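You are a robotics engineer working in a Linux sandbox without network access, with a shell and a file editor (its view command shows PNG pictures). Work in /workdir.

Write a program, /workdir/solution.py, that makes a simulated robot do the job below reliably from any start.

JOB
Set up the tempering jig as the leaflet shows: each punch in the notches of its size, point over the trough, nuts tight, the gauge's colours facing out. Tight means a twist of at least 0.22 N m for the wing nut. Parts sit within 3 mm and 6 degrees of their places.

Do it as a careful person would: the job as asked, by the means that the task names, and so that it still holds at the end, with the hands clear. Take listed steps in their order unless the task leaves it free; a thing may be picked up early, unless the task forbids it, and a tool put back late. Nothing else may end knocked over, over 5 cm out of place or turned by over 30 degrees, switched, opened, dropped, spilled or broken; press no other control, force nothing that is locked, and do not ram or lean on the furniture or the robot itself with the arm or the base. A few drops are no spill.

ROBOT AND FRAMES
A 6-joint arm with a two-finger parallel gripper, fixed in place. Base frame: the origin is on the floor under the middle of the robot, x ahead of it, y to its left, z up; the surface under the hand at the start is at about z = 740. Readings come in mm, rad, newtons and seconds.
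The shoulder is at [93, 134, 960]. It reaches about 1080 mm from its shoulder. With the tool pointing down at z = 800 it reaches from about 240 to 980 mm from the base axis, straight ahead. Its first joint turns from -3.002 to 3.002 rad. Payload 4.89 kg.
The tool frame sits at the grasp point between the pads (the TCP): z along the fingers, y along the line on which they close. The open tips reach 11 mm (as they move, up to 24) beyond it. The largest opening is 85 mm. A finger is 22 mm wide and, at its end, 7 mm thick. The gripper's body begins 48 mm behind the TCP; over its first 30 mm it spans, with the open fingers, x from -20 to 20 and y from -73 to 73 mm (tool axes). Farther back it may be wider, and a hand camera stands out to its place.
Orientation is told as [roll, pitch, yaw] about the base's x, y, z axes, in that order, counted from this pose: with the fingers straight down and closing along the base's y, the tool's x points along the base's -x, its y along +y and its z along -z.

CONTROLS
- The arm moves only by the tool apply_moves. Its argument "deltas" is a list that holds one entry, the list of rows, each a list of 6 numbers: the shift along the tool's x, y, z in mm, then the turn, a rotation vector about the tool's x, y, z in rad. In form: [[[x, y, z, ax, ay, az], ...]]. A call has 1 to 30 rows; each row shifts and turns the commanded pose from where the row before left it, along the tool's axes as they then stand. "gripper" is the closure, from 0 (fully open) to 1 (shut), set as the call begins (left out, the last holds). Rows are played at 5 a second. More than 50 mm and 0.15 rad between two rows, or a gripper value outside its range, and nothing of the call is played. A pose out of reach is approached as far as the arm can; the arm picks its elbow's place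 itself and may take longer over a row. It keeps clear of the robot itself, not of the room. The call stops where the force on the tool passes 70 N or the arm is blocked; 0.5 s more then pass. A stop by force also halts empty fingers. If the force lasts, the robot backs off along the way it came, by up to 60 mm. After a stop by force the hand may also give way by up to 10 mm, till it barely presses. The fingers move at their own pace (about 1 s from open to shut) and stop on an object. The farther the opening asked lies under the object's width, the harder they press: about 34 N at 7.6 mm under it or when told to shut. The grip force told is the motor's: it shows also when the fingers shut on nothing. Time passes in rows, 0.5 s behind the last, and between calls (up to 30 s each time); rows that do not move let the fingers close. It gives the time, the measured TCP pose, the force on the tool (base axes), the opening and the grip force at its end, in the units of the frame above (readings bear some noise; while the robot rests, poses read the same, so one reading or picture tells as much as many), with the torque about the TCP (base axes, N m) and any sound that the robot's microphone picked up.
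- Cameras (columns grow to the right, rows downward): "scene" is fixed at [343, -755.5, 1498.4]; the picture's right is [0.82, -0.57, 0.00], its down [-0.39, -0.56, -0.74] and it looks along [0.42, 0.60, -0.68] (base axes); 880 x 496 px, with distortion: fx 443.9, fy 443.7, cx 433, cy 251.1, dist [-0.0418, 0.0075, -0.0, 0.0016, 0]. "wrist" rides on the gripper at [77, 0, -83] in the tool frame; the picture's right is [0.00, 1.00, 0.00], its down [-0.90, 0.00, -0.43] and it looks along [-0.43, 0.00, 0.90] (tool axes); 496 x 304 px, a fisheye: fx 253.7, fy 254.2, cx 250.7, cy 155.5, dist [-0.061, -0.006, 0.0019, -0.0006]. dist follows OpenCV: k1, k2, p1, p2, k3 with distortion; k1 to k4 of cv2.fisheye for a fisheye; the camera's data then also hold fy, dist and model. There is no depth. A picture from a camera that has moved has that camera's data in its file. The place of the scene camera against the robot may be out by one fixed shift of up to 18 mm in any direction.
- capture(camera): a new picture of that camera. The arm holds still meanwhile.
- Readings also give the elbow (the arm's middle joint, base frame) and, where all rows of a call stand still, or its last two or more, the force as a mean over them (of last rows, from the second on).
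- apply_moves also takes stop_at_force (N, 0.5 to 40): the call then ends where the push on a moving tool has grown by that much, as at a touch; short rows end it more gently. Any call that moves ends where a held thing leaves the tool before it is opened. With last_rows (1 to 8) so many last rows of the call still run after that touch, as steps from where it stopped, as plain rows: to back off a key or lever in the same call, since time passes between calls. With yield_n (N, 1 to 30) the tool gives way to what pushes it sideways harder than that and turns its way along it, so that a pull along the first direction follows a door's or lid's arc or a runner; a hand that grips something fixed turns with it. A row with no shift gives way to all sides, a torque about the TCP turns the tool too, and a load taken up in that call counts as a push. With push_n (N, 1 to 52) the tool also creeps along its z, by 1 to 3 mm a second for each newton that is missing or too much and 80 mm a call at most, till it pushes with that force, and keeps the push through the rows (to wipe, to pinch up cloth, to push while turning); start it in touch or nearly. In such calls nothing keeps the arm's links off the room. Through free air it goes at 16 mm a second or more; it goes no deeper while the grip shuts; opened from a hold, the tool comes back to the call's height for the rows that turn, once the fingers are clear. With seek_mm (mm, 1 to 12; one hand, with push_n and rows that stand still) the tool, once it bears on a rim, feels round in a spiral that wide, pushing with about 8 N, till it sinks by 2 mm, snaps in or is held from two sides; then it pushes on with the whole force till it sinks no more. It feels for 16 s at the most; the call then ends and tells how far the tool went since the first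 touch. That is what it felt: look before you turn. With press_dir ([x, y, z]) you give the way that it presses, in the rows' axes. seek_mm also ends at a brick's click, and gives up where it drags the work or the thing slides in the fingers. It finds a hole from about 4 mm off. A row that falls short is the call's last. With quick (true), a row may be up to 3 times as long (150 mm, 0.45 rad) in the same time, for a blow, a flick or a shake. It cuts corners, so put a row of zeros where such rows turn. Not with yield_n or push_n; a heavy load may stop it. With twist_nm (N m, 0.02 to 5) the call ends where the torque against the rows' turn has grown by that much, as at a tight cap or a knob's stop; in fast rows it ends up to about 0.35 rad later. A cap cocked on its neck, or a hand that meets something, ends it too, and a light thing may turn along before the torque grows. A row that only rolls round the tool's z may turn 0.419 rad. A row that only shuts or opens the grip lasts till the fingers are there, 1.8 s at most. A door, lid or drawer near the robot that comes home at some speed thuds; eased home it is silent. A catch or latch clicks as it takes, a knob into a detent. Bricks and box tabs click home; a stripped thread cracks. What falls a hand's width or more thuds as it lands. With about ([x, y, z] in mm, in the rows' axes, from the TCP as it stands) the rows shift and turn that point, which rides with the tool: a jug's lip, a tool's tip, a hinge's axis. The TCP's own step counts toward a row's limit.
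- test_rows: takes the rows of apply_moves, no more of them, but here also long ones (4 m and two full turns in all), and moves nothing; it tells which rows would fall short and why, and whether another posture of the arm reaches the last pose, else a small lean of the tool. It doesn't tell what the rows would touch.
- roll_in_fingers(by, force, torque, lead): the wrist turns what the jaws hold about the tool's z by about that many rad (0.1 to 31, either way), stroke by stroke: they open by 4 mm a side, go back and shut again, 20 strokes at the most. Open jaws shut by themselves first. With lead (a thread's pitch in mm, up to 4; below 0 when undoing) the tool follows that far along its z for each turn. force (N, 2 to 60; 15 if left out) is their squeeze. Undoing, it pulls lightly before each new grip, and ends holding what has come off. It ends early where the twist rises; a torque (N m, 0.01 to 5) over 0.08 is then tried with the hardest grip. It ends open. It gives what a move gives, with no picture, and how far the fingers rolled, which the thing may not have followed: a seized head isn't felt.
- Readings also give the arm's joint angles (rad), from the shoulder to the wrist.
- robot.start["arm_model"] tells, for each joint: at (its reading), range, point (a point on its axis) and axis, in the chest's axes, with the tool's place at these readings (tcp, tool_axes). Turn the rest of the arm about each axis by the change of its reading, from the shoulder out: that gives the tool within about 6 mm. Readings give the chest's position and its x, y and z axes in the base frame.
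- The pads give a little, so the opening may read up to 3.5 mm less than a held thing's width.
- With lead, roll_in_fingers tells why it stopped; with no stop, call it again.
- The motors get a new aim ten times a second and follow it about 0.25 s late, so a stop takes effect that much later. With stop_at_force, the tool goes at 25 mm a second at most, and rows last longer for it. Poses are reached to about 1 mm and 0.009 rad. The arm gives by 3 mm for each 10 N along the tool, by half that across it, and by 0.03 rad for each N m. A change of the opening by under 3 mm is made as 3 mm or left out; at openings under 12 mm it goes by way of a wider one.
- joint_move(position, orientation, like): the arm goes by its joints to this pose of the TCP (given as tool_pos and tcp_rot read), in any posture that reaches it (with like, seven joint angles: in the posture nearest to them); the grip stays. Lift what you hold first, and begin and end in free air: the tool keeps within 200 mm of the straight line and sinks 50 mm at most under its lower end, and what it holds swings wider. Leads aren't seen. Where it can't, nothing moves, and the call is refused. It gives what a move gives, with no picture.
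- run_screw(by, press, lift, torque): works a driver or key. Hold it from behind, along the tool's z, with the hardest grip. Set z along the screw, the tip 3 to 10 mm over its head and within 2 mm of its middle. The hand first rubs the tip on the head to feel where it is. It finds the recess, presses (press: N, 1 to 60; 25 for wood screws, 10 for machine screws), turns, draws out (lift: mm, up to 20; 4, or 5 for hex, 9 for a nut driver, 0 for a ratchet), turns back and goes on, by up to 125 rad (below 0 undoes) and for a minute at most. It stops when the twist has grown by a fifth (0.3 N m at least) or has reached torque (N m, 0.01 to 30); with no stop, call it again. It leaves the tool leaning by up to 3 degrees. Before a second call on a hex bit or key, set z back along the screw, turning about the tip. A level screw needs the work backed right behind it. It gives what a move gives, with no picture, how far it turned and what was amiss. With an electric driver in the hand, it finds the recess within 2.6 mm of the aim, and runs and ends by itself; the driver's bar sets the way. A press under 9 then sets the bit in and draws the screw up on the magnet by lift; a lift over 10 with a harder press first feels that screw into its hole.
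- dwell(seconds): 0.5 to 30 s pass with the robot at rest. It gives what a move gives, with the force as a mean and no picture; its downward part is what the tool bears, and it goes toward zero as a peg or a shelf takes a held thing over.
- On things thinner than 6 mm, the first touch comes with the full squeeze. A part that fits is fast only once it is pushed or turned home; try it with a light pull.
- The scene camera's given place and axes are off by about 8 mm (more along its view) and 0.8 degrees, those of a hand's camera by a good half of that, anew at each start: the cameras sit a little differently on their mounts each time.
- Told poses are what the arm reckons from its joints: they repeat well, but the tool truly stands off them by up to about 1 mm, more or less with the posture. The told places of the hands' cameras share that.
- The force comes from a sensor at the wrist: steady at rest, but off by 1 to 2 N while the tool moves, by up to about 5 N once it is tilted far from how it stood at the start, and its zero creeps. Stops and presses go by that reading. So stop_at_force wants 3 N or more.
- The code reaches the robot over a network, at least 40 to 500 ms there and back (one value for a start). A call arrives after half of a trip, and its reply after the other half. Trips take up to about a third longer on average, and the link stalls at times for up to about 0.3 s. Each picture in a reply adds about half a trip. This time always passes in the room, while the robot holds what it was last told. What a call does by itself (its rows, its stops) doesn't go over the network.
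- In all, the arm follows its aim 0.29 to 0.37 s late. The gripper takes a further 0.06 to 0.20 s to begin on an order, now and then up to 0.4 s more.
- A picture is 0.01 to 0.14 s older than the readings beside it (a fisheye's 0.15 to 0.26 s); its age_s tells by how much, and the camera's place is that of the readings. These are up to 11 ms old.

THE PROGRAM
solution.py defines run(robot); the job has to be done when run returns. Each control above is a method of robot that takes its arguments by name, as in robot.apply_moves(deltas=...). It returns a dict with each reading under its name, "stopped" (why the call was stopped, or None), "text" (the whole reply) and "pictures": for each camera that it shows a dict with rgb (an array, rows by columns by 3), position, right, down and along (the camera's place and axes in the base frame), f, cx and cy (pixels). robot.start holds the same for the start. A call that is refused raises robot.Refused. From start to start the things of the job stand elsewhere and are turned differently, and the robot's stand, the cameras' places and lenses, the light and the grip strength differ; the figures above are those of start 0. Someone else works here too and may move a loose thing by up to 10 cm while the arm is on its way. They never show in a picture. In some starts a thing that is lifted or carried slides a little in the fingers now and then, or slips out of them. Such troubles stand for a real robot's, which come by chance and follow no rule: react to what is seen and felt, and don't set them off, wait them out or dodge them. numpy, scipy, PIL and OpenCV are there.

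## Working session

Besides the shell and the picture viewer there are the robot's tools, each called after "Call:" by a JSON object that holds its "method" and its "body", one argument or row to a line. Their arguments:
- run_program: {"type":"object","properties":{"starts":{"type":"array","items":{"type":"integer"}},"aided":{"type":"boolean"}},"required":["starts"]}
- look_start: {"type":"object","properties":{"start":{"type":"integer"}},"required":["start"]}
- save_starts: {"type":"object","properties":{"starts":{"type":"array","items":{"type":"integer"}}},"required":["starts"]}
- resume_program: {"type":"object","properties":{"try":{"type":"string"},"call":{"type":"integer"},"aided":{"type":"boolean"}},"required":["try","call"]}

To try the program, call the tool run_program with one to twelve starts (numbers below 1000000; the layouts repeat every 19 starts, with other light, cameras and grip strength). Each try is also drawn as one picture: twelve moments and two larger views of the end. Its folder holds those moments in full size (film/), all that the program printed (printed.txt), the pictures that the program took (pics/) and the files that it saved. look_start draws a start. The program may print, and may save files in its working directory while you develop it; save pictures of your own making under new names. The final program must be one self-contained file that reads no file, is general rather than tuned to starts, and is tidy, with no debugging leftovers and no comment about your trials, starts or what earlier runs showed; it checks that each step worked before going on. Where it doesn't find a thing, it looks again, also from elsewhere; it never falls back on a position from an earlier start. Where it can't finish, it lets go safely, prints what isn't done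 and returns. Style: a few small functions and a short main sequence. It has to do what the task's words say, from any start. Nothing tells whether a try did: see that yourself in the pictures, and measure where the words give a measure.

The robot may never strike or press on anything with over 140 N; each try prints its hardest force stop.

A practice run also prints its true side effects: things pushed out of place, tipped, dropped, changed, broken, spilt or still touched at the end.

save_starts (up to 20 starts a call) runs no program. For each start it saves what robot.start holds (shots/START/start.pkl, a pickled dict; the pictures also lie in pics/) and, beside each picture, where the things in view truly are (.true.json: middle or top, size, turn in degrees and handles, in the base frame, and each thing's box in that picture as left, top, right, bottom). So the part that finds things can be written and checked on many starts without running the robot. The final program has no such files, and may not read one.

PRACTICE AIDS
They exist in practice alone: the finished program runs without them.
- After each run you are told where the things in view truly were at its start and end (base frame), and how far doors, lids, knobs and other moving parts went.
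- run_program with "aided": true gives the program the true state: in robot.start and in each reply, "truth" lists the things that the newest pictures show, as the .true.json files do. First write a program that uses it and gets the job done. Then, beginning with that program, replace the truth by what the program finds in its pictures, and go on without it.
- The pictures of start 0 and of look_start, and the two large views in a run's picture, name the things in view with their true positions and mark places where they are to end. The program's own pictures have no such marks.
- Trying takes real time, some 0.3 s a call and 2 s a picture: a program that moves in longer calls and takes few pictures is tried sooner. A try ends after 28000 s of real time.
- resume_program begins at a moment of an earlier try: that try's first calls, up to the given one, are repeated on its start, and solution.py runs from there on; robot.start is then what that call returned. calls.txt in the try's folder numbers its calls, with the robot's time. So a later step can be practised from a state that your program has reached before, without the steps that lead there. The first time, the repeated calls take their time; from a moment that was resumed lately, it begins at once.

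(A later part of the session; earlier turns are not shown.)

```bash
cd /workdir; cat src/a_geometry.py src/b_arm.py
```

```text
"""Sets up the tempering jig in the order of its leaflet.

Parts are found and measured by fitting edge models to wrist camera pictures. Lengths are in mm, angles in rad,
and a pose is a 4 x 4 matrix in the base frame.
"""
import contextlib
import copy
import functools
import itertools
from dataclasses import dataclass, field, replace

import cv2
import numpy as np
from scipy import ndimage
from scipy.sparse.csgraph import dijkstra
from scipy.spatial import ConvexHull, cKDTree
from scipy.spatial.transform import Rotation

PI = np.pi
X, Y, Z = np.eye(3)


class Trouble(Exception):
    """A step did not work."""


class Lost(Trouble):
    """A thing is not where it was thought to be, and has to be sought round a place."""

    def __init__(self, thing, place):
        super().__init__(f'the {thing.kind.name} was lost')
        self.thing, self.place = thing, place


# ---------------------------------------------------------------- geometry

def unit(v):
    return v / np.maximum(np.linalg.norm(v, axis=-1, keepdims=True), 1e-9)


def wrap(angle):
    return (angle + PI) % (2 * PI) - PI


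def frame(axes, origin):
    pose = np.eye(4)
    pose[:3, :3], pose[:3, 3] = axes, origin
    return pose


def shift(x=0.0, y=0.0, z=0.0):
    return frame(np.eye(3), (x, y, z))


def turn(vector):
    return frame(cv2.Rodrigues(np.asarray(vector, float))[0], 0)


def inverse(pose):
    return frame(pose[:3, :3].T, -pose[:3, :3].T @ pose[:3, 3])


def apply(pose, points):
    return points @ pose[:3, :3].T + pose[:3, 3]


def nudge(change):
    """The pose made of a shift and a rotation vector."""
    return frame(turn(change[3:])[:3, :3], change[:3])


def difference(start, end):
    """Shift and rotation vector from one pose to another, in the axes of the first."""
    step = inverse(start) @ end
    return np.r_[step[:3, 3], Rotation.from_matrix(step[:3, :3]).as_rotvec()]


def raised(pose, height):
    return shift(z=height) @ pose


def heading(vector):
    return np.arctan2(vector[1], vector[0])


def grid(area, cell):
    (x0, x1), (y0, y1) = area
    return np.stack(np.meshgrid(np.arange(x0, x1, cell), np.arange(y0, y1, cell), indexing='ij'), -1)


def swing(start, end):
    """The smallest rotation vector that takes one direction to another."""
    axis = np.cross(start, end)
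    return unit(axis) * np.arctan2(np.linalg.norm(axis), start @ end)


# ---------------------------------------------------------------- arm

DOWN = np.diag([-1.0, 1.0, -1.0, 1.0])
SHOULDER = np.array([60.0, 0.0, 960.0])
UPPER_ARM, FOREARM, WRIST_SIDE, WRIST_LINK, HAND_LENGTH = 425.0, 392.0, 134.0, 100.0, 242.0
ROLL_LIMIT = 2.9


def tool_pose(position, yaw, lean=(0, 0, 0)):
    return shift(*position) @ turn(lean) @ turn(yaw * Z) @ DOWN


def posture(pose):
    """Wrist roll, spare reach, and the places of elbow and wrist joints for a tool pose; None if out of reach."""
    along = pose[:3, 2]
    hand = pose[:3, 3] - HAND_LENGTH * along
    radius = np.hypot(*(hand - SHOULDER)[:2])
    if radius < 220:
        return None
    pan = heading(hand - SHOULDER) - np.arcsin(WRIST_SIDE / radius)
    ahead, side = np.array([np.cos(pan), np.sin(pan), 0]), np.array([-np.sin(pan), np.cos(pan), 0])
    link = unit(np.cross(along, side))
    wrist = hand - WRIST_LINK * link
    out, up = (wrist - SHOULDER) @ ahead, wrist[2] - SHOULDER[2]
    span = np.hypot(out, up)
    spare = min(UPPER_ARM + FOREARM - span, (out - 165) / 2)
    roll = np.arctan2(link @ pose[:3, 1], -link @ pose[:3, 0])
    if spare < 3 or abs(roll) > ROLL_LIMIT or abs(along @ side) > 0.85:
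        return None
    rise = np.arctan2(up, out) + np.arccos((span ** 2 + UPPER_ARM ** 2 - FOREARM ** 2) / (2 * span * UPPER_ARM))
    elbow = SHOULDER + 7 * side + UPPER_ARM * (np.cos(rise) * ahead + np.sin(rise) * Z)
    return dict(pan=pan, roll=roll, spare=spare, side=side, link=link, elbow=elbow, wrist=wrist, hand=hand)


def lean_and_yaw(pose):
    """The tool's lean from the vertical, and its yaw counted so that the wrist does not wind past its stop."""
    lean = swing(-Z, pose[:3, 2])
    yaw = heading((turn(-lean) @ pose @ DOWN)[:3, 0])
    hand = pose[:3, 3] - HAND_LENGTH * pose[:3, 2] - SHOULDER
    pan = heading(hand) - np.arcsin(min(1.0, WRIST_SIDE / np.hypot(*hand[:2])))
    link = np.cross(pose[:3, 2], [-np.sin(pan), np.cos(pan), 0])
    wound = pan - np.arctan2(link @ pose[:3, 1], -link @ pose[:3, 0])
    return lean, wound + wrap(yaw - wound)


def line(start, end, step=45.0):
    """Poses on the straight way from one tool pose to another, without the first."""
    (lean0, yaw0), (lean1, yaw1) = lean_and_yaw(start), lean_and_yaw(end)
    way = end[:3, 3] - start[:3, 3]
    count = int(max(np.linalg.norm(way) / step, (abs(yaw1 - yaw0) + np.linalg.norm(lean1 - lean0)) / 0.14)) + 1
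    return [tool_pose(start[:3, 3] + f * way, yaw0 + f * (yaw1 - yaw0), lean0 + f * (lean1 - lean0))
            for f in np.arange(1, count + 1) / count]


class Arm:
    """Moves the tool, and keeps the newest readings and the pose that the arm aims at."""

    def __init__(self, robot):
        self.robot = robot
        self.note(robot.start)
        self.aim = self.pose

    def note(self, reply):
        self.reply = reply
        self.pose = frame(Rotation.from_euler('xyz', reply['tcp_rot']).as_matrix(), reply['tool_pos']) @ DOWN
        self.width = reply['gripper_width']

    def play(self, rows, opening=None, **options):
        """Plays rows of tool steps; tells whether they all ran."""
        if opening is not None:
            options['gripper'] = float(np.clip(1 - opening / 85, 0, 1))
        rows = [[float(value) for value in row] for row in rows]
        for first in range(0, len(rows), 30):
            self.note(self.robot.apply_moves(deltas=[rows[first:first + 30]], **options))
            self.aim = functools.reduce(np.matmul, map(nudge, np.array(rows[first:first + 30])), self.aim)
            error = difference(self.aim, self.pose)
            astray = self.reply['stopped'] or np.abs(error / (4, 4, 4, 0.05, 0.05, 0.05)).max() > 1
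            self.aim = self.pose if astray else self.aim @ nudge(error / 4)
            if astray:
                return False
        return True

    def follow(self, poses, step=45.0, rest=1, **options):
        """Goes through the poses on straight lines."""
        way = [self.aim]
        for pose in poses:
            way += line(way[-1], pose, step) + [pose]
        rows = [difference(a, b) for a, b in zip(way, way[1:-1])]
        return self.play(rows + [np.zeros(6)] * rest, **options)

    def grip(self, opening):
        self.play([np.zeros(6)], opening)
        self.play([np.zeros(6)])
```

```bash
cd /workdir; cat src/c_shapes.py src/d_parts.py
```

```text
# ---------------------------------------------------------------- shapes

def ring(radius, z, sides=20, x=0.0, y=0.0):
    angles = (np.arange(sides) + 0.5) * 2 * PI / sides
    return np.c_[x + radius * np.cos(angles), y + radius * np.sin(angles), np.full(sides, float(z))]


def rectangle(xs, ys, z):
    return np.array([(xs[i], ys[j], z) for i, j in ((0, 0), (1, 0), (1, 1), (0, 1))], float)


def box(xs, ys, zs):
    return np.array([rectangle(xs, ys, z) for z in zs])


def lathe(profile, sides=20, x=0.0, y=0.0):
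    return np.array([ring(radius, z, sides, x, y) for radius, z in profile])


def prism(outline, half_width):
    return np.array([[(x, y, z) for x, z in outline] for y in (-half_width, half_width)], float)


def span(half, middle=0.0):
    return middle - half, middle + half


def faces_and_edges(solid):
    """Planes of a convex stack of rings, and its edges as two ends and the normals of the two faces that meet."""
    nxt, middle = np.roll(solid, -1, 1), solid.mean((0, 1))
    sides = unit(np.cross(nxt[1:] - solid[:-1], solid[1:] - nxt[:-1]))
    sides *= np.sign(((solid[:-1] - middle) * sides).sum(2, keepdims=True))
    caps = [unit(np.cross(solid[k], nxt[k]).sum(0)) for k in (0, -1)]
    caps = [cap * np.sign(cap @ (solid[k, 0] - middle)) for cap, k in zip(caps, (0, -1))]
    normals = np.concatenate([0 * sides[:1] + caps[0], sides, 0 * sides[:1] + caps[1]])
    around = np.stack([solid, nxt, normals[:-1], normals[1:]], 2)
    along = np.stack([solid[:-1], solid[1:], sides, np.roll(sides, 1, 1)], 2)
    planes, points = np.r_[sides.reshape(-1, 3), caps], np.r_[solid[:-1].reshape(-1, 3), solid[[0, -1], 0]]
    return np.c_[planes, (planes * points).sum(1)], np.r_[around.reshape(-1, 4, 3), along.reshape(-1, 4, 3)]


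class Shape:
    """Convex solids with points along their edges. Rims are outlines of holes, each with its face's normal."""

    def __init__(self, solids, rims=(), step=2.5):
        self.solids = solids
        self.corners = np.concatenate([solid.reshape(-1, 3) for solid in solids])
        self.middle = (self.corners.min(0) + self.corners.max(0)) / 2
        self.radius = np.linalg.norm(self.corners - self.middle, axis=1).max()
        planes, edges = zip(*map(faces_and_edges, solids))
        self.planes, self.first = np.concatenate(planes), np.cumsum([0] + [len(p) for p in planes[:-1]])
        rims = [np.stack([rim, np.roll(rim, -1, 0), 0 * rim + normal, 0 * rim - normal], 1) for rim, normal in rims]
        edges = np.concatenate(list(edges) + rims)
        counts = np.maximum(1, np.round(np.linalg.norm(edges[:, 1] - edges[:, 0], axis=1) / step)).astype(int)
        start, end, left, right = np.repeat(edges, counts, 0).transpose(1, 0, 2)
        points = start + np.concatenate([(np.arange(n) + 0.5) / n for n in counts])[:, None] * (end - start)
        across = 0.3 * (left - right)
        seam = (self.holds(points + across) | self.holds(points - across)) & (abs((left * right).sum(1)) < 0.3)
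        keep = ~seam | self.holds(points + 0.3 * (left + right))
        self.points, self.tangents, self.left, self.right = points[keep], unit(end - start)[keep], left[keep], right[keep]
        self.sharp = (self.left * self.right).sum(1) < 0.8

    def cloud(self):
        """Points on the edges and throughout the body."""
        lattice = np.mgrid[tuple(slice(low + 1, high, max(7, self.radius / 22))
                                 for low, high in zip(self.corners.min(0), self.corners.max(0)))].reshape(3, -1).T
        return np.r_[self.points, self.corners, lattice[self.depth(lattice) > (-4 if self.radius > 200 else 0)]]

    def depth(self, points):
        """How far points lie inside the shape; below zero outside."""
        return -np.maximum.reduceat(points @ self.planes[:, :3].T - self.planes[:, 3], self.first, 1).min(1)

    def holds(self, points):
        return self.depth(points) > 0

    def hides(self, points, eye):
        slope = unit(eye - points) @ self.planes[:, :3].T
        cut = (self.planes[:, 3] - 0.25 - points @ self.planes[:, :3].T) / np.where(abs(slope) < 1e-9, 1e-9, slope)
        enter = np.maximum.reduceat(np.where(slope <= -1e-9, cut, -1e9), self.first, 1)
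        leave = np.minimum.reduceat(np.where(slope > -1e-9, cut, 1e9), self.first, 1)
        return ((enter < leave) & (leave > 0)).any(1)

    def facing(self, eye):
        """Indices of the points on outlines and creases that face the eye, and which of them are on outlines."""
        left, right = (((eye - self.points) * normals).sum(1) > 0 for normals in (self.left, self.right))
        index = np.flatnonzero((left != right) | (left & right & self.sharp))
        return index, (left != right)[index]


@functools.lru_cache(None)
def hand_boxes(opening):
    """Middles and half sizes of boxes in tool axes: four round the body and camera, then five round each finger."""
    side, tip = opening / 2, tip_length(opening)
    limits = [((-20, 20), (-50, 50), (-82, -48)), ((-40, 40), (-42, 42), (-205, -78)),
              ((38, 102), (-20, 20), (-137, -78)), ((-57, -35), (-20, 20), (-137, -83))]
    for sign in (-1, 1):
        limits += [(xs, sorted(sign * np.array(ys)), zs) for xs, ys, zs in (
            ((-11, 11), (side, side + 7.5), (tip - 39, tip)),
            ((-7.5, 7.5), (side + 7, side + 12), (tip - 39, tip - 9)),
            ((-19.5, 19.5), (side + 1, side + 15), (-60, tip - 37)),
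            ((-14, 14), (side + 12, side + 33), (-60, tip - 41)),
            ((-14, 14), (30, 62 + 0.13 * opening), (-82, tip - 60)))]
    limits = np.array(limits, float)
    return limits.mean(2), np.diff(limits)[..., 0] / 2


def tip_length(opening):
    """How far the finger tips reach past the TCP."""
    return np.sqrt(57.15 ** 2 - (opening / 2 - 4.9) ** 2) - 33.2


def box_corners(middles, halves):
    return middles[:, None] + halves[:, None] * np.array(list(itertools.product((-1, 1), repeat=3)))


# ---------------------------------------------------------------- the jig and its parts
# The jig's origin lies on the table under the plate's middle, x towards its back wall.

TABLE, PLATE = 740.0, 10.0
STUD_X, STUD_Y, STUD_TOP, PIN_X, PIN_Y, PIN_TOP, POST_TOP = 30.0, 135.0, 89.0, 71.8, 131.0, 75.0, 54.3
TROUGH_X, STEEL_X, COPPER_X, GAUGE_X, WALL_X = -42.0, 13.0, 57.0, -87.0, 87.8
COMB_TOP, PUNCH_TOP, BAR_LEVEL = 45.0, 53.0, 53.7
PUNCHES = {'small punch': (16, 120, 95), 'medium punch': (19, 125, 57), 'large punch': (22, 130, 19)}


def jig_shape():
    solids = [box(span(99.2), span(149.3), (0, PLATE)), box((WALL_X, WALL_X + 3.9), span(114.2), (PLATE, 50.3))]
    pockets = ((TROUGH_X, 28.0, 110.8, 12.0, 15.3, 3.2), (STEEL_X, 5.9, 115.3, 11.5, 26.0, 4.0),
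               (COPPER_X, 10.4, 115.3, 11.5, 34.1, 4.1), (GAUGE_X, 6.7, 60.6, 7.9, 19.4, 3.6))
    for side in (-1, 1):
        for x, half, end, leg, top, wall in pockets:
            solids.append(box(span(half + wall, x), (side * end, side * (end + wall)), (PLATE, top)))
            solids += [box((x + s * half, x + s * (half + wall)), (side * (end - leg), side * end), (PLATE, top))
                       for s in (-1, 1)]
        solids += [lathe([(3.9, PLATE), (3.9, STUD_TOP - 1.2), (2.9, STUD_TOP + 0.3)], 14, STUD_X, side * STUD_Y),
                   lathe([(7.7, PLATE), (7.7, POST_TOP)], 14, PIN_X, side * PIN_Y),
                   lathe([(3.4, POST_TOP), (3.4, PIN_TOP - 4), (1.9, PIN_TOP)], 12, PIN_X, side * PIN_Y)]
    return Shape(solids, step=4)


def comb_shape(width, height):
    notches = sorted((side * place, size) for size, _, place in PUNCHES.values() for side in (-1, 1))
    solids, start = [], [(-115, height), (-115, 0)]
    for place, size in notches:
        left, right = span(size / 2 + 0.85, place)
        solids.append(prism(start + [(left, 0), (left, height - 4.3), (left - 1.6, height)], width / 2))
        solids.append(box((left, right), span(width / 2), (0, height - size + PUNCH_TOP - COMB_TOP)))
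        start = [(right + 1.6, height), (right, height - 4.3), (right, 0)]
    return Shape(solids + [prism(start + [(115, 0), (115, height)], width / 2)], step=3.5)


def punch_shape(size, length):
    """The origin is the middle of the axis, and the point lies towards x."""
    radius, end = size / 2, length / 2
    shank = lathe([(0.65 * radius, -end), (1.082 * radius, 12 - end), (1.082 * radius, end - 38),
                   (0.97 * radius, end - 29)], 8)
    point = lathe([(0.94 * radius, end - 29), (0.63 * radius, end - 14.5), (0.5, end)], 10)
    return Shape([shank[..., [2, 0, 1]], point[..., [2, 0, 1]]], [(shank[-1][:, [2, 0, 1]], X)], 3)


def trough_shape():
    walls = [box(span(110), span(1.5, side * 25.5), (0, 16.5)) for side in (-1, 1)]
    ends = [box(span(1.5, side * 108.5), span(24), (0, 16.5)) for side in (-1, 1)]
    return Shape(walls + ends + [box(span(107), span(24), (0, 2))], step=4)


def tube_shape(radius, height):
    return Shape([lathe([(radius, 0), (radius, height)], 24)], [(ring(4.0, height, 12), Z), (ring(4.0, 0, 12), -Z)], 2)


def bar_shape():
    return Shape([box(span(150), span(11), (0, 7)), box(span(24.3), span(5.3), (7, 21))],
                 [(ring(4.6, 7, 12, side * STUD_Y), Z) for side in (-1, 1)], 3.5)


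def cover_shape():
    holes = [(ring(3.85, 12, 12, side * PIN_Y), Z) for side in (-1, 1)] + [(ring(3.1, 32, 12), Z)]
    return Shape([box(span(145), span(20), (0, 12)), lathe([(9.7, 12), (9.7, 32)])], holes, 3.5)


def nut_shape():
    """The bore lies along z and the wings along x."""
    wing = np.array([(7, 1.8), (11.5, 4), (19.3, 14.5), (19.3, 22), (13, 22), (7, 12.8)])
    return Shape([lathe([(8.5, 0), (8.5, 12.5)], 16)] + [prism(wing * (side, 1), 1.75) for side in (-1, 1)],
                 [(ring(4.1, 12.5, 12), Z), (ring(4.1, 0, 12), -Z)], 1.5)


def thermometer_shape():
    """The origin is the middle of the dial's face, and the stem lies towards z."""
    return Shape([lathe([(22.1, 0), (22.1, 10)], 28), lathe([(6.5, 10), (6.5, 18)], 12),
                  lathe([(2.75, 18), (2.75, 53), (1.0, 57)], 10)], step=2)


def leaflet_shape():
    sheet = prism([(-85, 0), (44, 264), (46, 263), (-82.7, 0)], 210)
    return Shape([solid[..., [1, 0, 2]] for solid in (sheet, box((-82, 85), span(210), (0, 2)))], step=8)


GREY, RED, YELLOW, PALE = range(4)


@dataclass(eq=False)
class Kind:
    """A sort of thing. A rest is a way to lie on the table: a turn, how many yaws look alike (0 for all), and the
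    height at which its outline shows best."""
    name: str
    count: int
    shape: Shape
    tint: int
    rests: list

    @property
    def stage(self):
        """Fixtures are sought first, then the parts from long to small."""
        return 0 if self in FIXTURES else 1 + (self.shape.radius < 100) + (self.shape.radius < 40)

    def resting(self, rest, x, y, yaw, table, tilt=0.0):
        pose = turn(yaw * Z) @ turn(self.rests[rest][0] + tilt * X)
        return shift(x, y, table - apply(pose, self.shape.corners)[:, 2].min()) @ pose


UPRIGHT, ON_SIDE, STEM_DOWN = 0 * X, PI / 2 * X, (PI / 2 + np.arctan2(21.0, 47.0)) * X
JIG = Kind('jig', 1, jig_shape(), GREY, [(UPRIGHT, 1, 8)])
LEAFLET = Kind('leaflet', 1, leaflet_shape(), GREY, [(UPRIGHT, 1, 8)])
RACK = Kind('rack', 1, Shape([box(span(128.5), span(40.4), (0, 39))], step=4), PALE, [(UPRIGHT, 2, 40)])
PICKETS = Kind('pickets', 1, Shape([box(span(110), span(14), (39, 212))], step=6), GREY, [])
BLOCK = Kind('block', 1, Shape([box(span(30.2), span(30.2), (0, 45.4))]), PALE, [(UPRIGHT, 4, 40)])
FIXTURES = [LEAFLET, RACK, BLOCK]
KINDS = {kind.name: kind for kind in (
    Kind('trough', 1, trough_shape(), GREY, [(UPRIGHT, 2, 8)]),
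    Kind('cover', 1, cover_shape(), PALE, [(UPRIGHT, 2, 8)]),
    Kind('bar', 1, bar_shape(), RED, [(UPRIGHT, 2, 8)]),
    Kind('copper comb', 1, comb_shape(20, 19), RED, [(UPRIGHT, 2, 8)]),
    Kind('brick', 1, Shape([box(span(115), span(10), (0, 16))], step=3.5), GREY, [(UPRIGHT, 2, 8)]),
    Kind('steel comb', 1, comb_shape(11, 35), GREY, [(UPRIGHT, 2, 24)]),
    Kind('gauge', 1, Shape([box(span(60), span(6), (0, 27.5))]), GREY, [(UPRIGHT, 2, 24)]),
    *(Kind(name, 2, punch_shape(size, length), GREY, [(UPRIGHT, 1, 8)]) for name, (size, length, _) in PUNCHES.items()),
    Kind('thermometer', 1, thermometer_shape(), GREY, [(UPRIGHT, 0, 8), (ON_SIDE, 1, 24), (STEM_DOWN, 1, 24)]),
    Kind('nut', 2, nut_shape(), GREY, [(UPRIGHT, 2, 8), (ON_SIDE, 1, 8)]),
    Kind('sleeve', 2, tube_shape(9, 43), GREY, [(UPRIGHT, 0, 40)]),
    Kind('collar', 2, tube_shape(11.5, 9), YELLOW, [(UPRIGHT, 0, 8)]))}
NUT, GAUGE, THERMOMETER = KINDS['nut'], KINDS['gauge'], KINDS['thermometer']


@dataclass(eq=False)
class Thing:
    kind: Kind
    pose: np.ndarray
    merit: float = 0.0
    placed: bool = False

    @property
    def model(self):
        return self.kind.shape, self.pose

    @property
    def middle(self):
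        return apply(self.pose, self.kind.shape.middle)
```

```bash
cd /workdir; cat src/e_camera.py src/f_finding.py
```

```text
# ---------------------------------------------------------------- camera and edge fitting

ON_TABLE = (8, 8, 0.05, 1e-4, 1e-4, 0.3)
COARSE = (7, 5, 3, 2, 2)
FINE = (4, 3, 2, 2, 2)


@dataclass
class Camera:
    """What is learnt about the wrist camera: a correction of its told place, and the colour it gives the table."""
    mount: np.ndarray = field(default_factory=lambda: np.zeros(6))
    wood: np.ndarray = None


class Picture:
    """A wrist camera picture, with a mask of the pixels that may be used."""

    def __init__(self, shot, tool, opening, camera):
        left, _, right = np.linalg.svd(np.array([shot['right'], shot['down'], shot['along']], float).T)
        self.told = frame(left @ right, shot['position'])
        self.tool, self.opening, self.camera = tool, opening, camera
        self.scale, self.centre = np.array([shot['f'], shot['fy']]), np.array([shot['cx'], shot['cy']])
        self.lens = np.r_[shot['dist'][::-1], 1]
        self.rgb = shot['rgb']
        self.tones = cv2.GaussianBlur(np.sqrt(self.rgb.astype(np.float32) / 255), (0, 0), 0.6)
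        self.usable = self.clear_of_hand()
        self.cache = {}

    @property
    def pose(self):
        return self.told @ nudge(self.camera.mount)

    def project(self, points):
        pose = self.pose
        local = (points - pose[:3, 3]) @ pose[:3, :3]
        off = np.hypot(local[..., 0], local[..., 1])
        angle = np.minimum(np.arctan2(off, local[..., 2]), 1.5)
        stretch = angle * np.polyval(self.lens, angle ** 2) / np.maximum(off, 1e-9)
        return local[..., :2] * stretch[..., None] * self.scale + self.centre

    def clear_of_hand(self):
        usable = np.zeros(self.rgb.shape[:2], np.uint8)
        cv2.circle(usable, tuple(int(c) for c in self.centre), int(0.95 * self.scale[0]), 1, -1)
        usable[:3] = usable[-16:] = usable[:, :3] = usable[:, -3:] = 0
        middles, halves = hand_boxes(self.opening)
        for corners in box_corners(middles[4:], halves[4:] + 1.0):
            outline = cv2.convexHull(self.project(apply(self.tool, corners)).astype(np.int32))
            cv2.fillConvexPoly(usable, outline, 0)
        return usable

    def silhouette(self, shape, pose):
        mask = np.zeros_like(self.usable)
        for solid in shape.solids:
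            edges = [np.linspace(solid, np.roll(solid, 1, axis), 2 + int(shape.radius / 40)) for axis in (0, 1)]
            pixels = self.project(apply(pose, np.reshape(edges, (-1, 3))))
            cv2.fillConvexPoly(mask, cv2.convexHull(np.round(pixels).astype(np.int32)), 1)
        return mask

    def without(self, things):
        """The same picture with the things masked out."""
        rest = copy.copy(self)
        for thing in things:
            if self.shows(self.project(apply(thing.pose, thing.kind.shape.points[::9]))).any():
                rest.usable = rest.usable & ~cv2.dilate(self.silhouette(*thing.model), np.ones((3, 3)))
        return rest

    def sample(self, image, pixels, blend=cv2.INTER_LINEAR):
        pixels = np.atleast_3d(pixels.T).T.astype(np.float32) if pixels.ndim == 2 else pixels.astype(np.float32)
        return cv2.remap(image, pixels[..., 0], pixels[..., 1], blend)

    def shows(self, pixels):
        u, v = np.moveaxis(np.round(pixels).astype(int), -1, 0)
        return self.usable[np.clip(v, 0, self.usable.shape[0] - 1), np.clip(u, 0, self.usable.shape[1] - 1)] > 0


def unhidden(points, eye, others):
    """Which points no other (shape, pose) hides from the eye."""
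    free, sight = np.ones(len(points), bool), unit(points - eye)
    for shape, pose in others:
        offset = apply(pose, shape.middle) - eye
        near = free & (offset @ offset - (sight @ offset) ** 2 < shape.radius ** 2)
        if near.any():
            back = inverse(pose)
            free[near] = ~shape.hides(apply(back, points[near]), apply(back, eye))
    return free


def visible_edges(picture, shape, pose, others):
    """Indices of a shape's edge points that the picture shows, and which of them are on outlines."""
    eye = picture.pose[:3, 3]
    index, outline = shape.facing(apply(inverse(pose), eye))
    points = apply(pose, shape.points[index])
    keep = picture.shows(picture.project(points))
    keep[keep] = unhidden(points[keep], eye, [(shape, pose), *others])
    return index[keep], outline[keep]


def common_slide(slopes, across, slide):
    """The offsets across the edges that belong to the one shift in the picture with most edge strength."""
    offsets = grid((span(slide), span(slide)), 1.0).reshape(-1, 2) @ across[::2].T
    columns = np.clip(np.round(2 * offsets).astype(int) + slopes.shape[1] // 2, 0, slopes.shape[1] - 1)
    best = slopes[::2][np.arange(offsets.shape[1]), columns].sum(1).argmax()
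    return across @ grid((span(slide), span(slide)), 1.0).reshape(-1, 2)[best]


def match_edges(picture, shape, pose, index, reach, slide=0):
    """Seeks a picture edge across each model edge, within reach of a common slide (both in pixels). Gives the points,
    their pixels per mm, offsets and strengths."""
    points, tangents = apply(pose, shape.points[index]), shape.tangents[index] @ pose[:3, :3].T
    sideways = unit(np.cross(points - picture.pose[:3, 3], tangents))
    pixels, ahead, aside = picture.project(np.stack([points, points + 0.5 * tangents, points + sideways]))
    along = unit(ahead - pixels)
    across = along @ np.array([[0.0, 1.0], [-1.0, 0.0]])
    steps = np.arange(-reach - slide - 1, reach + slide + 1.01, 0.5)
    scan = pixels[:, None] + steps[:, None] * across[:, None]
    profile = sum(picture.sample(picture.tones, scan + k * along[:, None], cv2.INTER_CUBIC) for k in (-1.2, 0, 1.2)) / 3
    slope = np.linalg.norm(profile[:, 2:] - profile[:, :-2], axis=2)
    merit = np.sqrt(np.minimum(slope[:, 1:-1], 0.08)) * picture.shows(scan[:, 2:-2])
    expected = common_slide(merit, across, slide)[:, None] if slide else 0
    merit *= (slope[:, 1:-1] >= slope[:, 2:]) & (slope[:, 1:-1] > slope[:, :-2]) & (abs(steps[2:-2] - expected) < reach)
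    best, rows = (merit * np.exp(-2 * ((steps[2:-2] - expected) / reach) ** 2)).argmax(1), np.arange(len(points))
    before, top, after = slope[rows, best], slope[rows, best + 1], slope[rows, best + 2]
    offsets = steps[best + 2] + 0.25 * np.clip((before - after) / np.minimum(before - 2 * top + after, -1e-6), -2, 2)
    strength = np.clip((top - 0.012) / 0.03, 0, 1) * (merit.max(1) > 0)
    return points, sideways * ((aside - pixels) * across).sum(1, keepdims=True), offsets, strength


def motion_rows(points, gains, pose):
    """How far edge points move in the picture for a shift and a turn in the axes of a pose."""
    return np.c_[gains @ pose[:3, :3], np.cross(points - pose[:3, 3], gains) @ pose[:3, :3]]


def robust_step(rows, offsets, strength, reach, spread, moved):
    """A least squares step that discounts stray matches and keeps the whole change within the prior spread."""
    step, prior = np.zeros(len(spread)), 1 / np.square(spread)
    for _ in range(6):
        weights = strength / (1 + (4 * (rows @ step - offsets) / reach) ** 2) / reach ** 2
        step = np.linalg.solve(rows.T @ (rows * weights[:, None]) + np.diag(prior),
                               rows.T @ (weights * offsets) - prior * moved)
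    return step


def fit(shape, pose, pictures, spread=ON_TABLE, reaches=FINE, others=(), axes=None):
    """Moves a shape onto its edges in the pictures. Gives its pose and the share of its outline that is there."""
    axes = np.eye(3) if axes is None else axes
    moved = np.zeros(6)
    for count, reach in enumerate(reaches):
        if count % 2 == 0:
            seen = [(picture, *visible_edges(picture, shape, pose, others)) for picture in pictures]
            seen = [view for view in seen if len(view[1])]
        if sum(len(index) for _, index, _ in seen) < 10:
            return pose, 0.0
        matches = [match_edges(picture, shape, pose, index, reach) for picture, index, _ in seen]
        points, gains, offsets, strength = map(np.concatenate, zip(*matches))
        pivot = frame(axes, apply(pose, shape.middle))
        rows = motion_rows(points, gains, pivot)
        step = robust_step(rows, offsets, strength, reach, spread, moved)
        moved = moved + step
        pose = pivot @ nudge(step) @ inverse(pivot) @ pose
    sway = (np.linalg.solve(rows.T @ rows + np.diag(1 / np.square(spread)), rows.T).T * rows).sum(1)
    weights = np.where(np.concatenate([outline for _, _, outline in seen]), 1.0, 0.3) * (sway + sway.mean())
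    return pose, np.average(strength * np.exp(-(rows @ step - offsets) ** 2), weights=weights)


def calibrate(shape, pose, pictures, others=()):
    """Fits the camera's mount along with a fixed shape seen from all round. Gives the shape's pose."""
    mount, moved = pictures[0].camera.mount, np.zeros(12)
    spread = np.array([8, 8, 8, 0.015, 0.015, 0.015, 10, 10, 2, 0.002, 0.002, 0.05])
    for reach, slide in ((3, 18), (3, 10), (3, 6), (3, 0), (3, 0), (2, 0), (2, 0)):
        blocks = []
        for picture in pictures:
            index, _ = visible_edges(picture, shape, pose, others)
            points, gains, offsets, strength = match_edges(picture, shape, pose, index, reach, slide)
            blocks.append((np.c_[-motion_rows(points, gains, picture.pose), motion_rows(points, gains, pose)],
                           offsets, strength))
        step = robust_step(*map(np.concatenate, zip(*blocks)), reach + slide / 2, spread, moved)
        moved += step
        mount += step[:6]
        pose = pose @ nudge(step[6:])
    return pose


def contours(picture):
    """Per pixel, the steepest change in any colour, as a vector that is about one long on the crest of an edge."""
    slopes = np.stack([cv2.Sobel(picture.tones, -1, *order) / 4 for order in ((1, 0), (0, 1))], -1)
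    steepest = np.take_along_axis(slopes, np.linalg.norm(slopes, axis=3).argmax(2)[..., None, None], 2)[:, :, 0]
    return steepest / (ndimage.maximum_filter(np.linalg.norm(steepest, axis=2), 5)[..., None] + 0.03)


def track_slide(shape, held, before, after):
    """Compares two pictures of a held shape. Gives the motion along the pads that lays the first one's contours onto
    the second one's, as a pose in tool axes, and how much better that matches than no motion."""
    first, second = contours(before), contours(after) * after.usable[..., None]
    edges = apply(held, shape.points[visible_edges(before, shape, before.tool @ held, ())[0]])
    inside = cv2.dilate(before.silhouette(shape, before.tool @ held), np.ones((3, 3))) & before.usable & after.usable
    pixels = np.argwhere(inside & (np.linalg.norm(first, axis=2) > 0.45))[:, ::-1]
    if len(pixels) < 30 or len(edges) < 10:
        return np.eye(4), 0.0
    marks = first[pixels[:, 1], pixels[:, 0]]
    chosen = np.concatenate([np.flatnonzero(group)[::1 + group.sum() // 200]
                             for group in (abs(unit(marks)[:, 1]) > 0.5, abs(unit(marks)[:, 1]) <= 0.5)])
    pixels, marks = pixels[chosen], marks[chosen]
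    points = edges[cKDTree(before.project(apply(before.tool, edges))).query(pixels)[1]]
    pivot = shift(z=tip_length(before.opening) - 5)

    def motion(slide):
        return pivot @ nudge(np.array([slide[0], 0, slide[1], 0, slide[2], 0])) @ inverse(pivot)

    def match(slides):
        places = before.project(np.array([apply(before.tool @ motion(slide), points) for slide in slides]))
        found = after.sample(second, pixels + places - before.project(apply(before.tool, points)))
        return np.mean((found * marks).sum(2) ** 2, 1) - 2e-5 * np.square(slides / (1, 1, 0.02)).sum(1)

    steps = np.array([1.0, 1.5, 1.5 / max(shape.radius, 30)])
    slides = np.mgrid[-10:11, -2:8, -7:8].reshape(3, -1).T * steps
    for _ in range(3):
        steps /= 2
        slides = slides[np.argsort(-match(slides))[:12], None] + np.mgrid[-1:2, -1:2, -1:2].reshape(3, -1).T * steps
        slides = slides.reshape(-1, 3)
    scores = match(slides)
    return motion(slides[scores.argmax()]), scores.max() / match(np.zeros((1, 3)))[0]


# ---------------------------------------------------------------- finding things

AREA, CELL = ((180, 1140), (-900, 640)), 2.0
WOBBLES = {NUT: (8, 8, 0.3, 0.3, 0.03, 0.3), THERMOMETER: (8, 8, 3, 0.15, 0.15, 0.3)}


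def ramp(values, low, high):
    return np.clip((values - low) / (high - low), 0, 1)


def colours(picture):
    """Per pixel, lightness, warmth and greenness on a log scale."""
    red, green, blue = cv2.split(np.log(cv2.GaussianBlur(picture.rgb.astype(np.float32), (0, 0), 0.8) + 6))
    return np.dstack([(red + green + blue) / 3, red - blue, green - (red + blue) / 2])


def commonest_wood(pictures):
    pixels = np.concatenate([colours(picture)[::4, ::4][picture.usable[::4, ::4] > 0] for picture in pictures])
    pixels = pixels[pixels[:, 0] > np.median(pixels[:, 0]) - 0.3]
    return np.median(pixels[pixels[:, 1] > np.percentile(pixels[:, 1], 75) - 0.12], 0)


def tints(picture):
    """Per pixel, how much it is grey, red, yellow or pale wood, judged against the table round it."""
    if 'tints' not in picture.cache:
        colour, wood, usable = colours(picture), picture.camera.wood, picture.clear_of_hand()[::4, ::4]
        small = cv2.GaussianBlur(colour, (0, 0), 1.2)[::4, ::4]
        weight = usable * np.exp(-np.square((small - wood) / (0.9, 0.12, 0.05)).sum(2))
        for _ in range(4):
            total = cv2.GaussianBlur(np.dstack([small, 1 + 0 * weight]) * weight[..., None], (0, 0), 8)
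            local = (total[..., :3] + 1e-3 * wood) / (total[..., 3:] + 1e-3)
            local = np.clip(local, wood - (2, 0.07, 0.03), wood + (2, 0.1, 0.03))
            change = small - local
            change[..., 0] = np.maximum(change[..., 0], -0.3 * change[..., 0])
            weight = usable * np.exp(-np.square(change / (0.2, 0.12, 0.04)).sum(2))
        light, warm, leaf = cv2.split(colour - cv2.resize(local, colour.shape[1::-1]).astype(np.float32))
        grey = ramp(-warm, 0.1, 0.25)
        picture.cache['tints'] = np.dstack([
            grey, ramp(warm, 0.1, 0.3) * ramp(-leaf, 0.01, 0.06),
            np.maximum(ramp(leaf, 0.04, 0.1), ramp(light, 0.25, 0.5) * grey),
            ramp(light, 0.12, 0.3) * ramp(leaf, -0.06, -0.03)]).astype(np.float32)
    return picture.cache['tints']


def tint_map(pictures, area, height):
    """The pictures' tints laid onto a level plane and blended; near views count most."""
    places = grid(area, CELL)
    points = np.dstack([places, np.full(places.shape[:2], height)])
    total, weights = 0, 1e-4
    for picture in pictures:
        pixels = picture.project(points)
        weight = picture.shows(pixels) * (200 / np.linalg.norm(points - picture.pose[:3, 3], axis=2)) ** 6
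        total, weights = total + picture.sample(tints(picture), pixels) * weight[..., None], weights + weight
    return (total / weights[..., None]).astype(np.float32)


class Table:
    """The table's height, and its outline round the largest stretch of bare wood."""

    def __init__(self, pictures, height):
        self.height = height
        labels, _ = ndimage.label(ndimage.binary_opening(tint_map(pictures, AREA, height)[..., GREY] < 0.25, iterations=4))
        self.outline = ConvexHull(grid(AREA, CELL)[labels == 1 + np.bincount(labels.ravel())[1:].argmax()]).equations

    def narrow(self, centre, radius):
        """Leaves only the part of the table round a centre."""
        outward = ring(1, 0, 16)[:, :2]
        self.outline = np.r_[self.outline, np.c_[outward, -radius - outward @ centre[:2]]]

    def bears(self, points, margin=0.0):
        return (points[..., :2] @ self.outline[:, :2].T + self.outline[:, 2]).max(-1) < -margin


def footprint(kind, pose):
    """A filter that answers to the kind's footprint with bare table round it."""
    solids = [apply(pose, solid.reshape(-1, 3))[:, :2] / CELL for solid in kind.shape.solids]
    half = np.ceil(np.max([abs(solid).max(0) for solid in solids], 0)).astype(int) + 6
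    inside = np.zeros(4 * (2 * half + 1), np.uint8)
    for solid in solids:
        cv2.fillConvexPoly(inside, cv2.convexHull(np.round(4 * (solid + half) + 1.5).astype(np.int32)[:, ::-1]), 1)
    apart = cv2.distanceTransform(1 - inside, cv2.DIST_L2, 3) * CELL / 4
    border = (apart > 2) & (apart < 10)
    weights = (inside / inside.sum() - 0.8 * border / border.sum()).astype(np.float32)
    return cv2.resize(weights, None, fx=0.25, fy=0.25, interpolation=cv2.INTER_AREA) * 16


def guesses(kind, maps, area, table):
    """Poses at which the kind's footprint matches the tint maps best."""
    found, on_table = [], table.bears(grid(area, CELL), 10)
    for rest, (_, alike, level) in enumerate(kind.rests):
        tint = maps[level][..., kind.tint] * (on_table | (kind in FIXTURES))
        count = int(np.clip(PI * kind.shape.radius / 3, 24, 120) / alike) if alike else 1
        yaws = np.arange(count) * 2 * PI / max(alike, 1) / count
        best, index = np.full(tint.shape, -1.0, np.float32), np.zeros(tint.shape, np.uint8)
        for number, yaw in enumerate(yaws):
            match = cv2.filter2D(tint, -1, footprint(kind, kind.resting(rest, 0, 0, yaw, 0)))
            index[match > best] = number
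            best = np.maximum(best, match)
        peaks = np.argwhere((best == ndimage.maximum_filter(best, 9)) & (best > 0.2) & on_table)
        turns = 1 if alike != 1 else 12 if kind.name == 'thermometer' else 2
        for i, j in sorted(peaks, key=lambda peak: -best[tuple(peak)])[:8 if turns > 2 else 20]:
            found += [kind.resting(rest, area[0][0] + i * CELL, area[1][0] + j * CELL,
                                   yaws[index[i, j]] + 2 * PI * k / turns, table.height) for k in range(turns)]
    return found


def nearest_views(pictures, kind, pose, count=4):
    """The pictures that show a thing best."""
    points = apply(pose, kind.shape.points[::7])
    worth = [np.mean(picture.shows(picture.project(points)) / np.linalg.norm(points - picture.pose[:3, 3], axis=1) ** 2)
             for picture in pictures]
    return [pictures[i] for i in np.argsort(worth)[::-1][:count] if worth[i] > 0.3 * max(worth)]


def tint_contrast(kind, pose, pictures):
    """How much more the kind's tint shows on a thing than just outside it."""
    inner, outer = [], []
    for picture in pictures:
        mask, tint = picture.silhouette(kind.shape, pose), tints(picture)[..., kind.tint]
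        border = cv2.dilate(mask, np.ones((9, 9))) - cv2.dilate(mask, np.ones((3, 3)))
        inner.append(tint[mask & picture.usable > 0])
        outer.append(tint[border & picture.usable > 0])
    inner, outer = np.concatenate(inner), np.concatenate(outer)
    return inner.mean() - 0.7 * outer.mean() if len(inner) and len(outer) else 0.0


def judge(kind, pose, pictures, floor, reaches=COARSE):
    """Fits a kind to the pictures from a first guess and rates the result."""
    views = nearest_views(pictures, kind, pose)
    points = apply(pose, kind.shape.points[::7])
    if sum(view.shows(view.project(points)).mean() for view in views) < 0.3 * min(len(pictures), 3):
        return Thing(kind, pose)
    spread = WOBBLES.get(kind, ON_TABLE) if len(views) > 1 else ON_TABLE
    pose, support = fit(kind.shape, pose, views, spread, reaches, (), turn(heading(pose[:3, 2]) * Z)[:3, :3])
    afloat = apply(pose, kind.shape.corners)[:, 2].min() - floor
    return Thing(kind, pose, support * np.sqrt(max(tint_contrast(kind, pose, views), 0)) * np.exp(-(afloat / 7) ** 2))


def polish(thing, pictures, floor):
    """Fits again from guesses shifted along the thing, for as long as that helps."""
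    while True:
        best = max((judge(thing.kind, thing.pose @ shift(share * thing.kind.shape.radius), pictures, floor)
                    for share in (-0.15, -0.07, 0, 0.07, 0.15)), key=lambda other: other.merit)
        if best.merit < thing.merit + 0.02:
            return thing
        thing = best


def overlaps(first, second):
    if np.linalg.norm(first.middle - second.middle) > first.kind.shape.radius + second.kind.shape.radius:
        return False
    for a, b in ((first, second), (second, first)):
        points = np.r_[a.kind.shape.points[::3], [a.kind.shape.middle]]
        if np.mean(b.kind.shape.depth(apply(inverse(b.pose) @ a.pose, points)) > -1.5) > 0.12:
            return True
    return False


def find(wanted, pictures, area, table, known, least=0.25):
    """Finds up to the wanted number of each kind in an area of the table, apart from the things that are known."""
    found = []
    for stage in sorted({kind.stage for kind in wanted}):
        kinds, tried = [kind for kind in wanted if kind.stage == stage], []
        views = [picture.without(known + found) for picture in pictures]
        maps = {level: tint_map(views, area, table.height + level) for level in {r[2] for k in kinds for r in k.rests}}
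        for kind in kinds:
            first = sorted((judge(kind, pose, views, table.height) for pose in guesses(kind, maps, area, table)),
                           key=lambda thing: -thing.merit)
            tried += [polish(thing, views, table.height) for thing in first[:4]] + first[4:]
        for thing in sorted(tried, key=lambda thing: -thing.merit):
            room = wanted[thing.kind] > sum(other.kind is thing.kind for other in found)
            if thing.merit > least and room and not any(overlaps(thing, other) for other in known + found):
                found += [thing] + [Thing(PICKETS, thing.pose, 1.0)] * (thing.kind is RACK)
    return found


def leftovers(pictures, table, known):
    """Places on the table where something shows that is none of the known things, the most marked first."""
    places = grid(AREA, CELL)
    tint = tint_map([picture.without(known) for picture in pictures], AREA, table.height + 10).max(2)
    marked = ndimage.gaussian_filter(tint * table.bears(places, 20), 5)
    peaks = (marked == ndimage.maximum_filter(marked, 41)) & (marked > 0.2)
    return [np.r_[place, table.height + 10] for place in places[peaks][np.argsort(-marked[peaks])]]


def colourfulness(pose, side, pictures):
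    """How much the colour changes along one long face of the gauge."""
    points = apply(pose, np.insert(grid((span(50), (8, 21)), 2.0), 1, 6 * side, 2))
    changes = [0.0]
    for picture in pictures:
        pixels = picture.project(points)
        if side * unit(picture.pose[:3, 3] - pose[:3, 3]) @ pose[:3, 1] > 0.3 and picture.shows(pixels).mean() > 0.7:
            hues = picture.sample(colours(picture), pixels)[picture.shows(pixels).all(1), :, 1:]
            changes.append(np.linalg.norm(hues.mean(1).std(0)))
    return max(changes)


def find_jig(pictures):
    """Finds the jig before the camera's mount is known, and corrects the mount roughly."""
    mount, tried = pictures[0].camera.mount, []
    for pose in guesses(JIG, {8: tint_map(pictures, AREA, TABLE + 8)}, AREA, Table(pictures, TABLE))[:6]:
        views = nearest_views(pictures, JIG, pose, 8)
        mount[:] = 0
        pose = calibrate(JIG.shape, pose, views)
        tried.append((judge(JIG, pose, views, pose[2, 3], FINE), mount.copy()))
    if not tried or max(jig.merit for jig, _ in tried) < 0.25:
        raise Trouble('the jig is not in sight')
    jig, mount[:] = max(tried, key=lambda attempt: attempt[0].merit)
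    return jig
```

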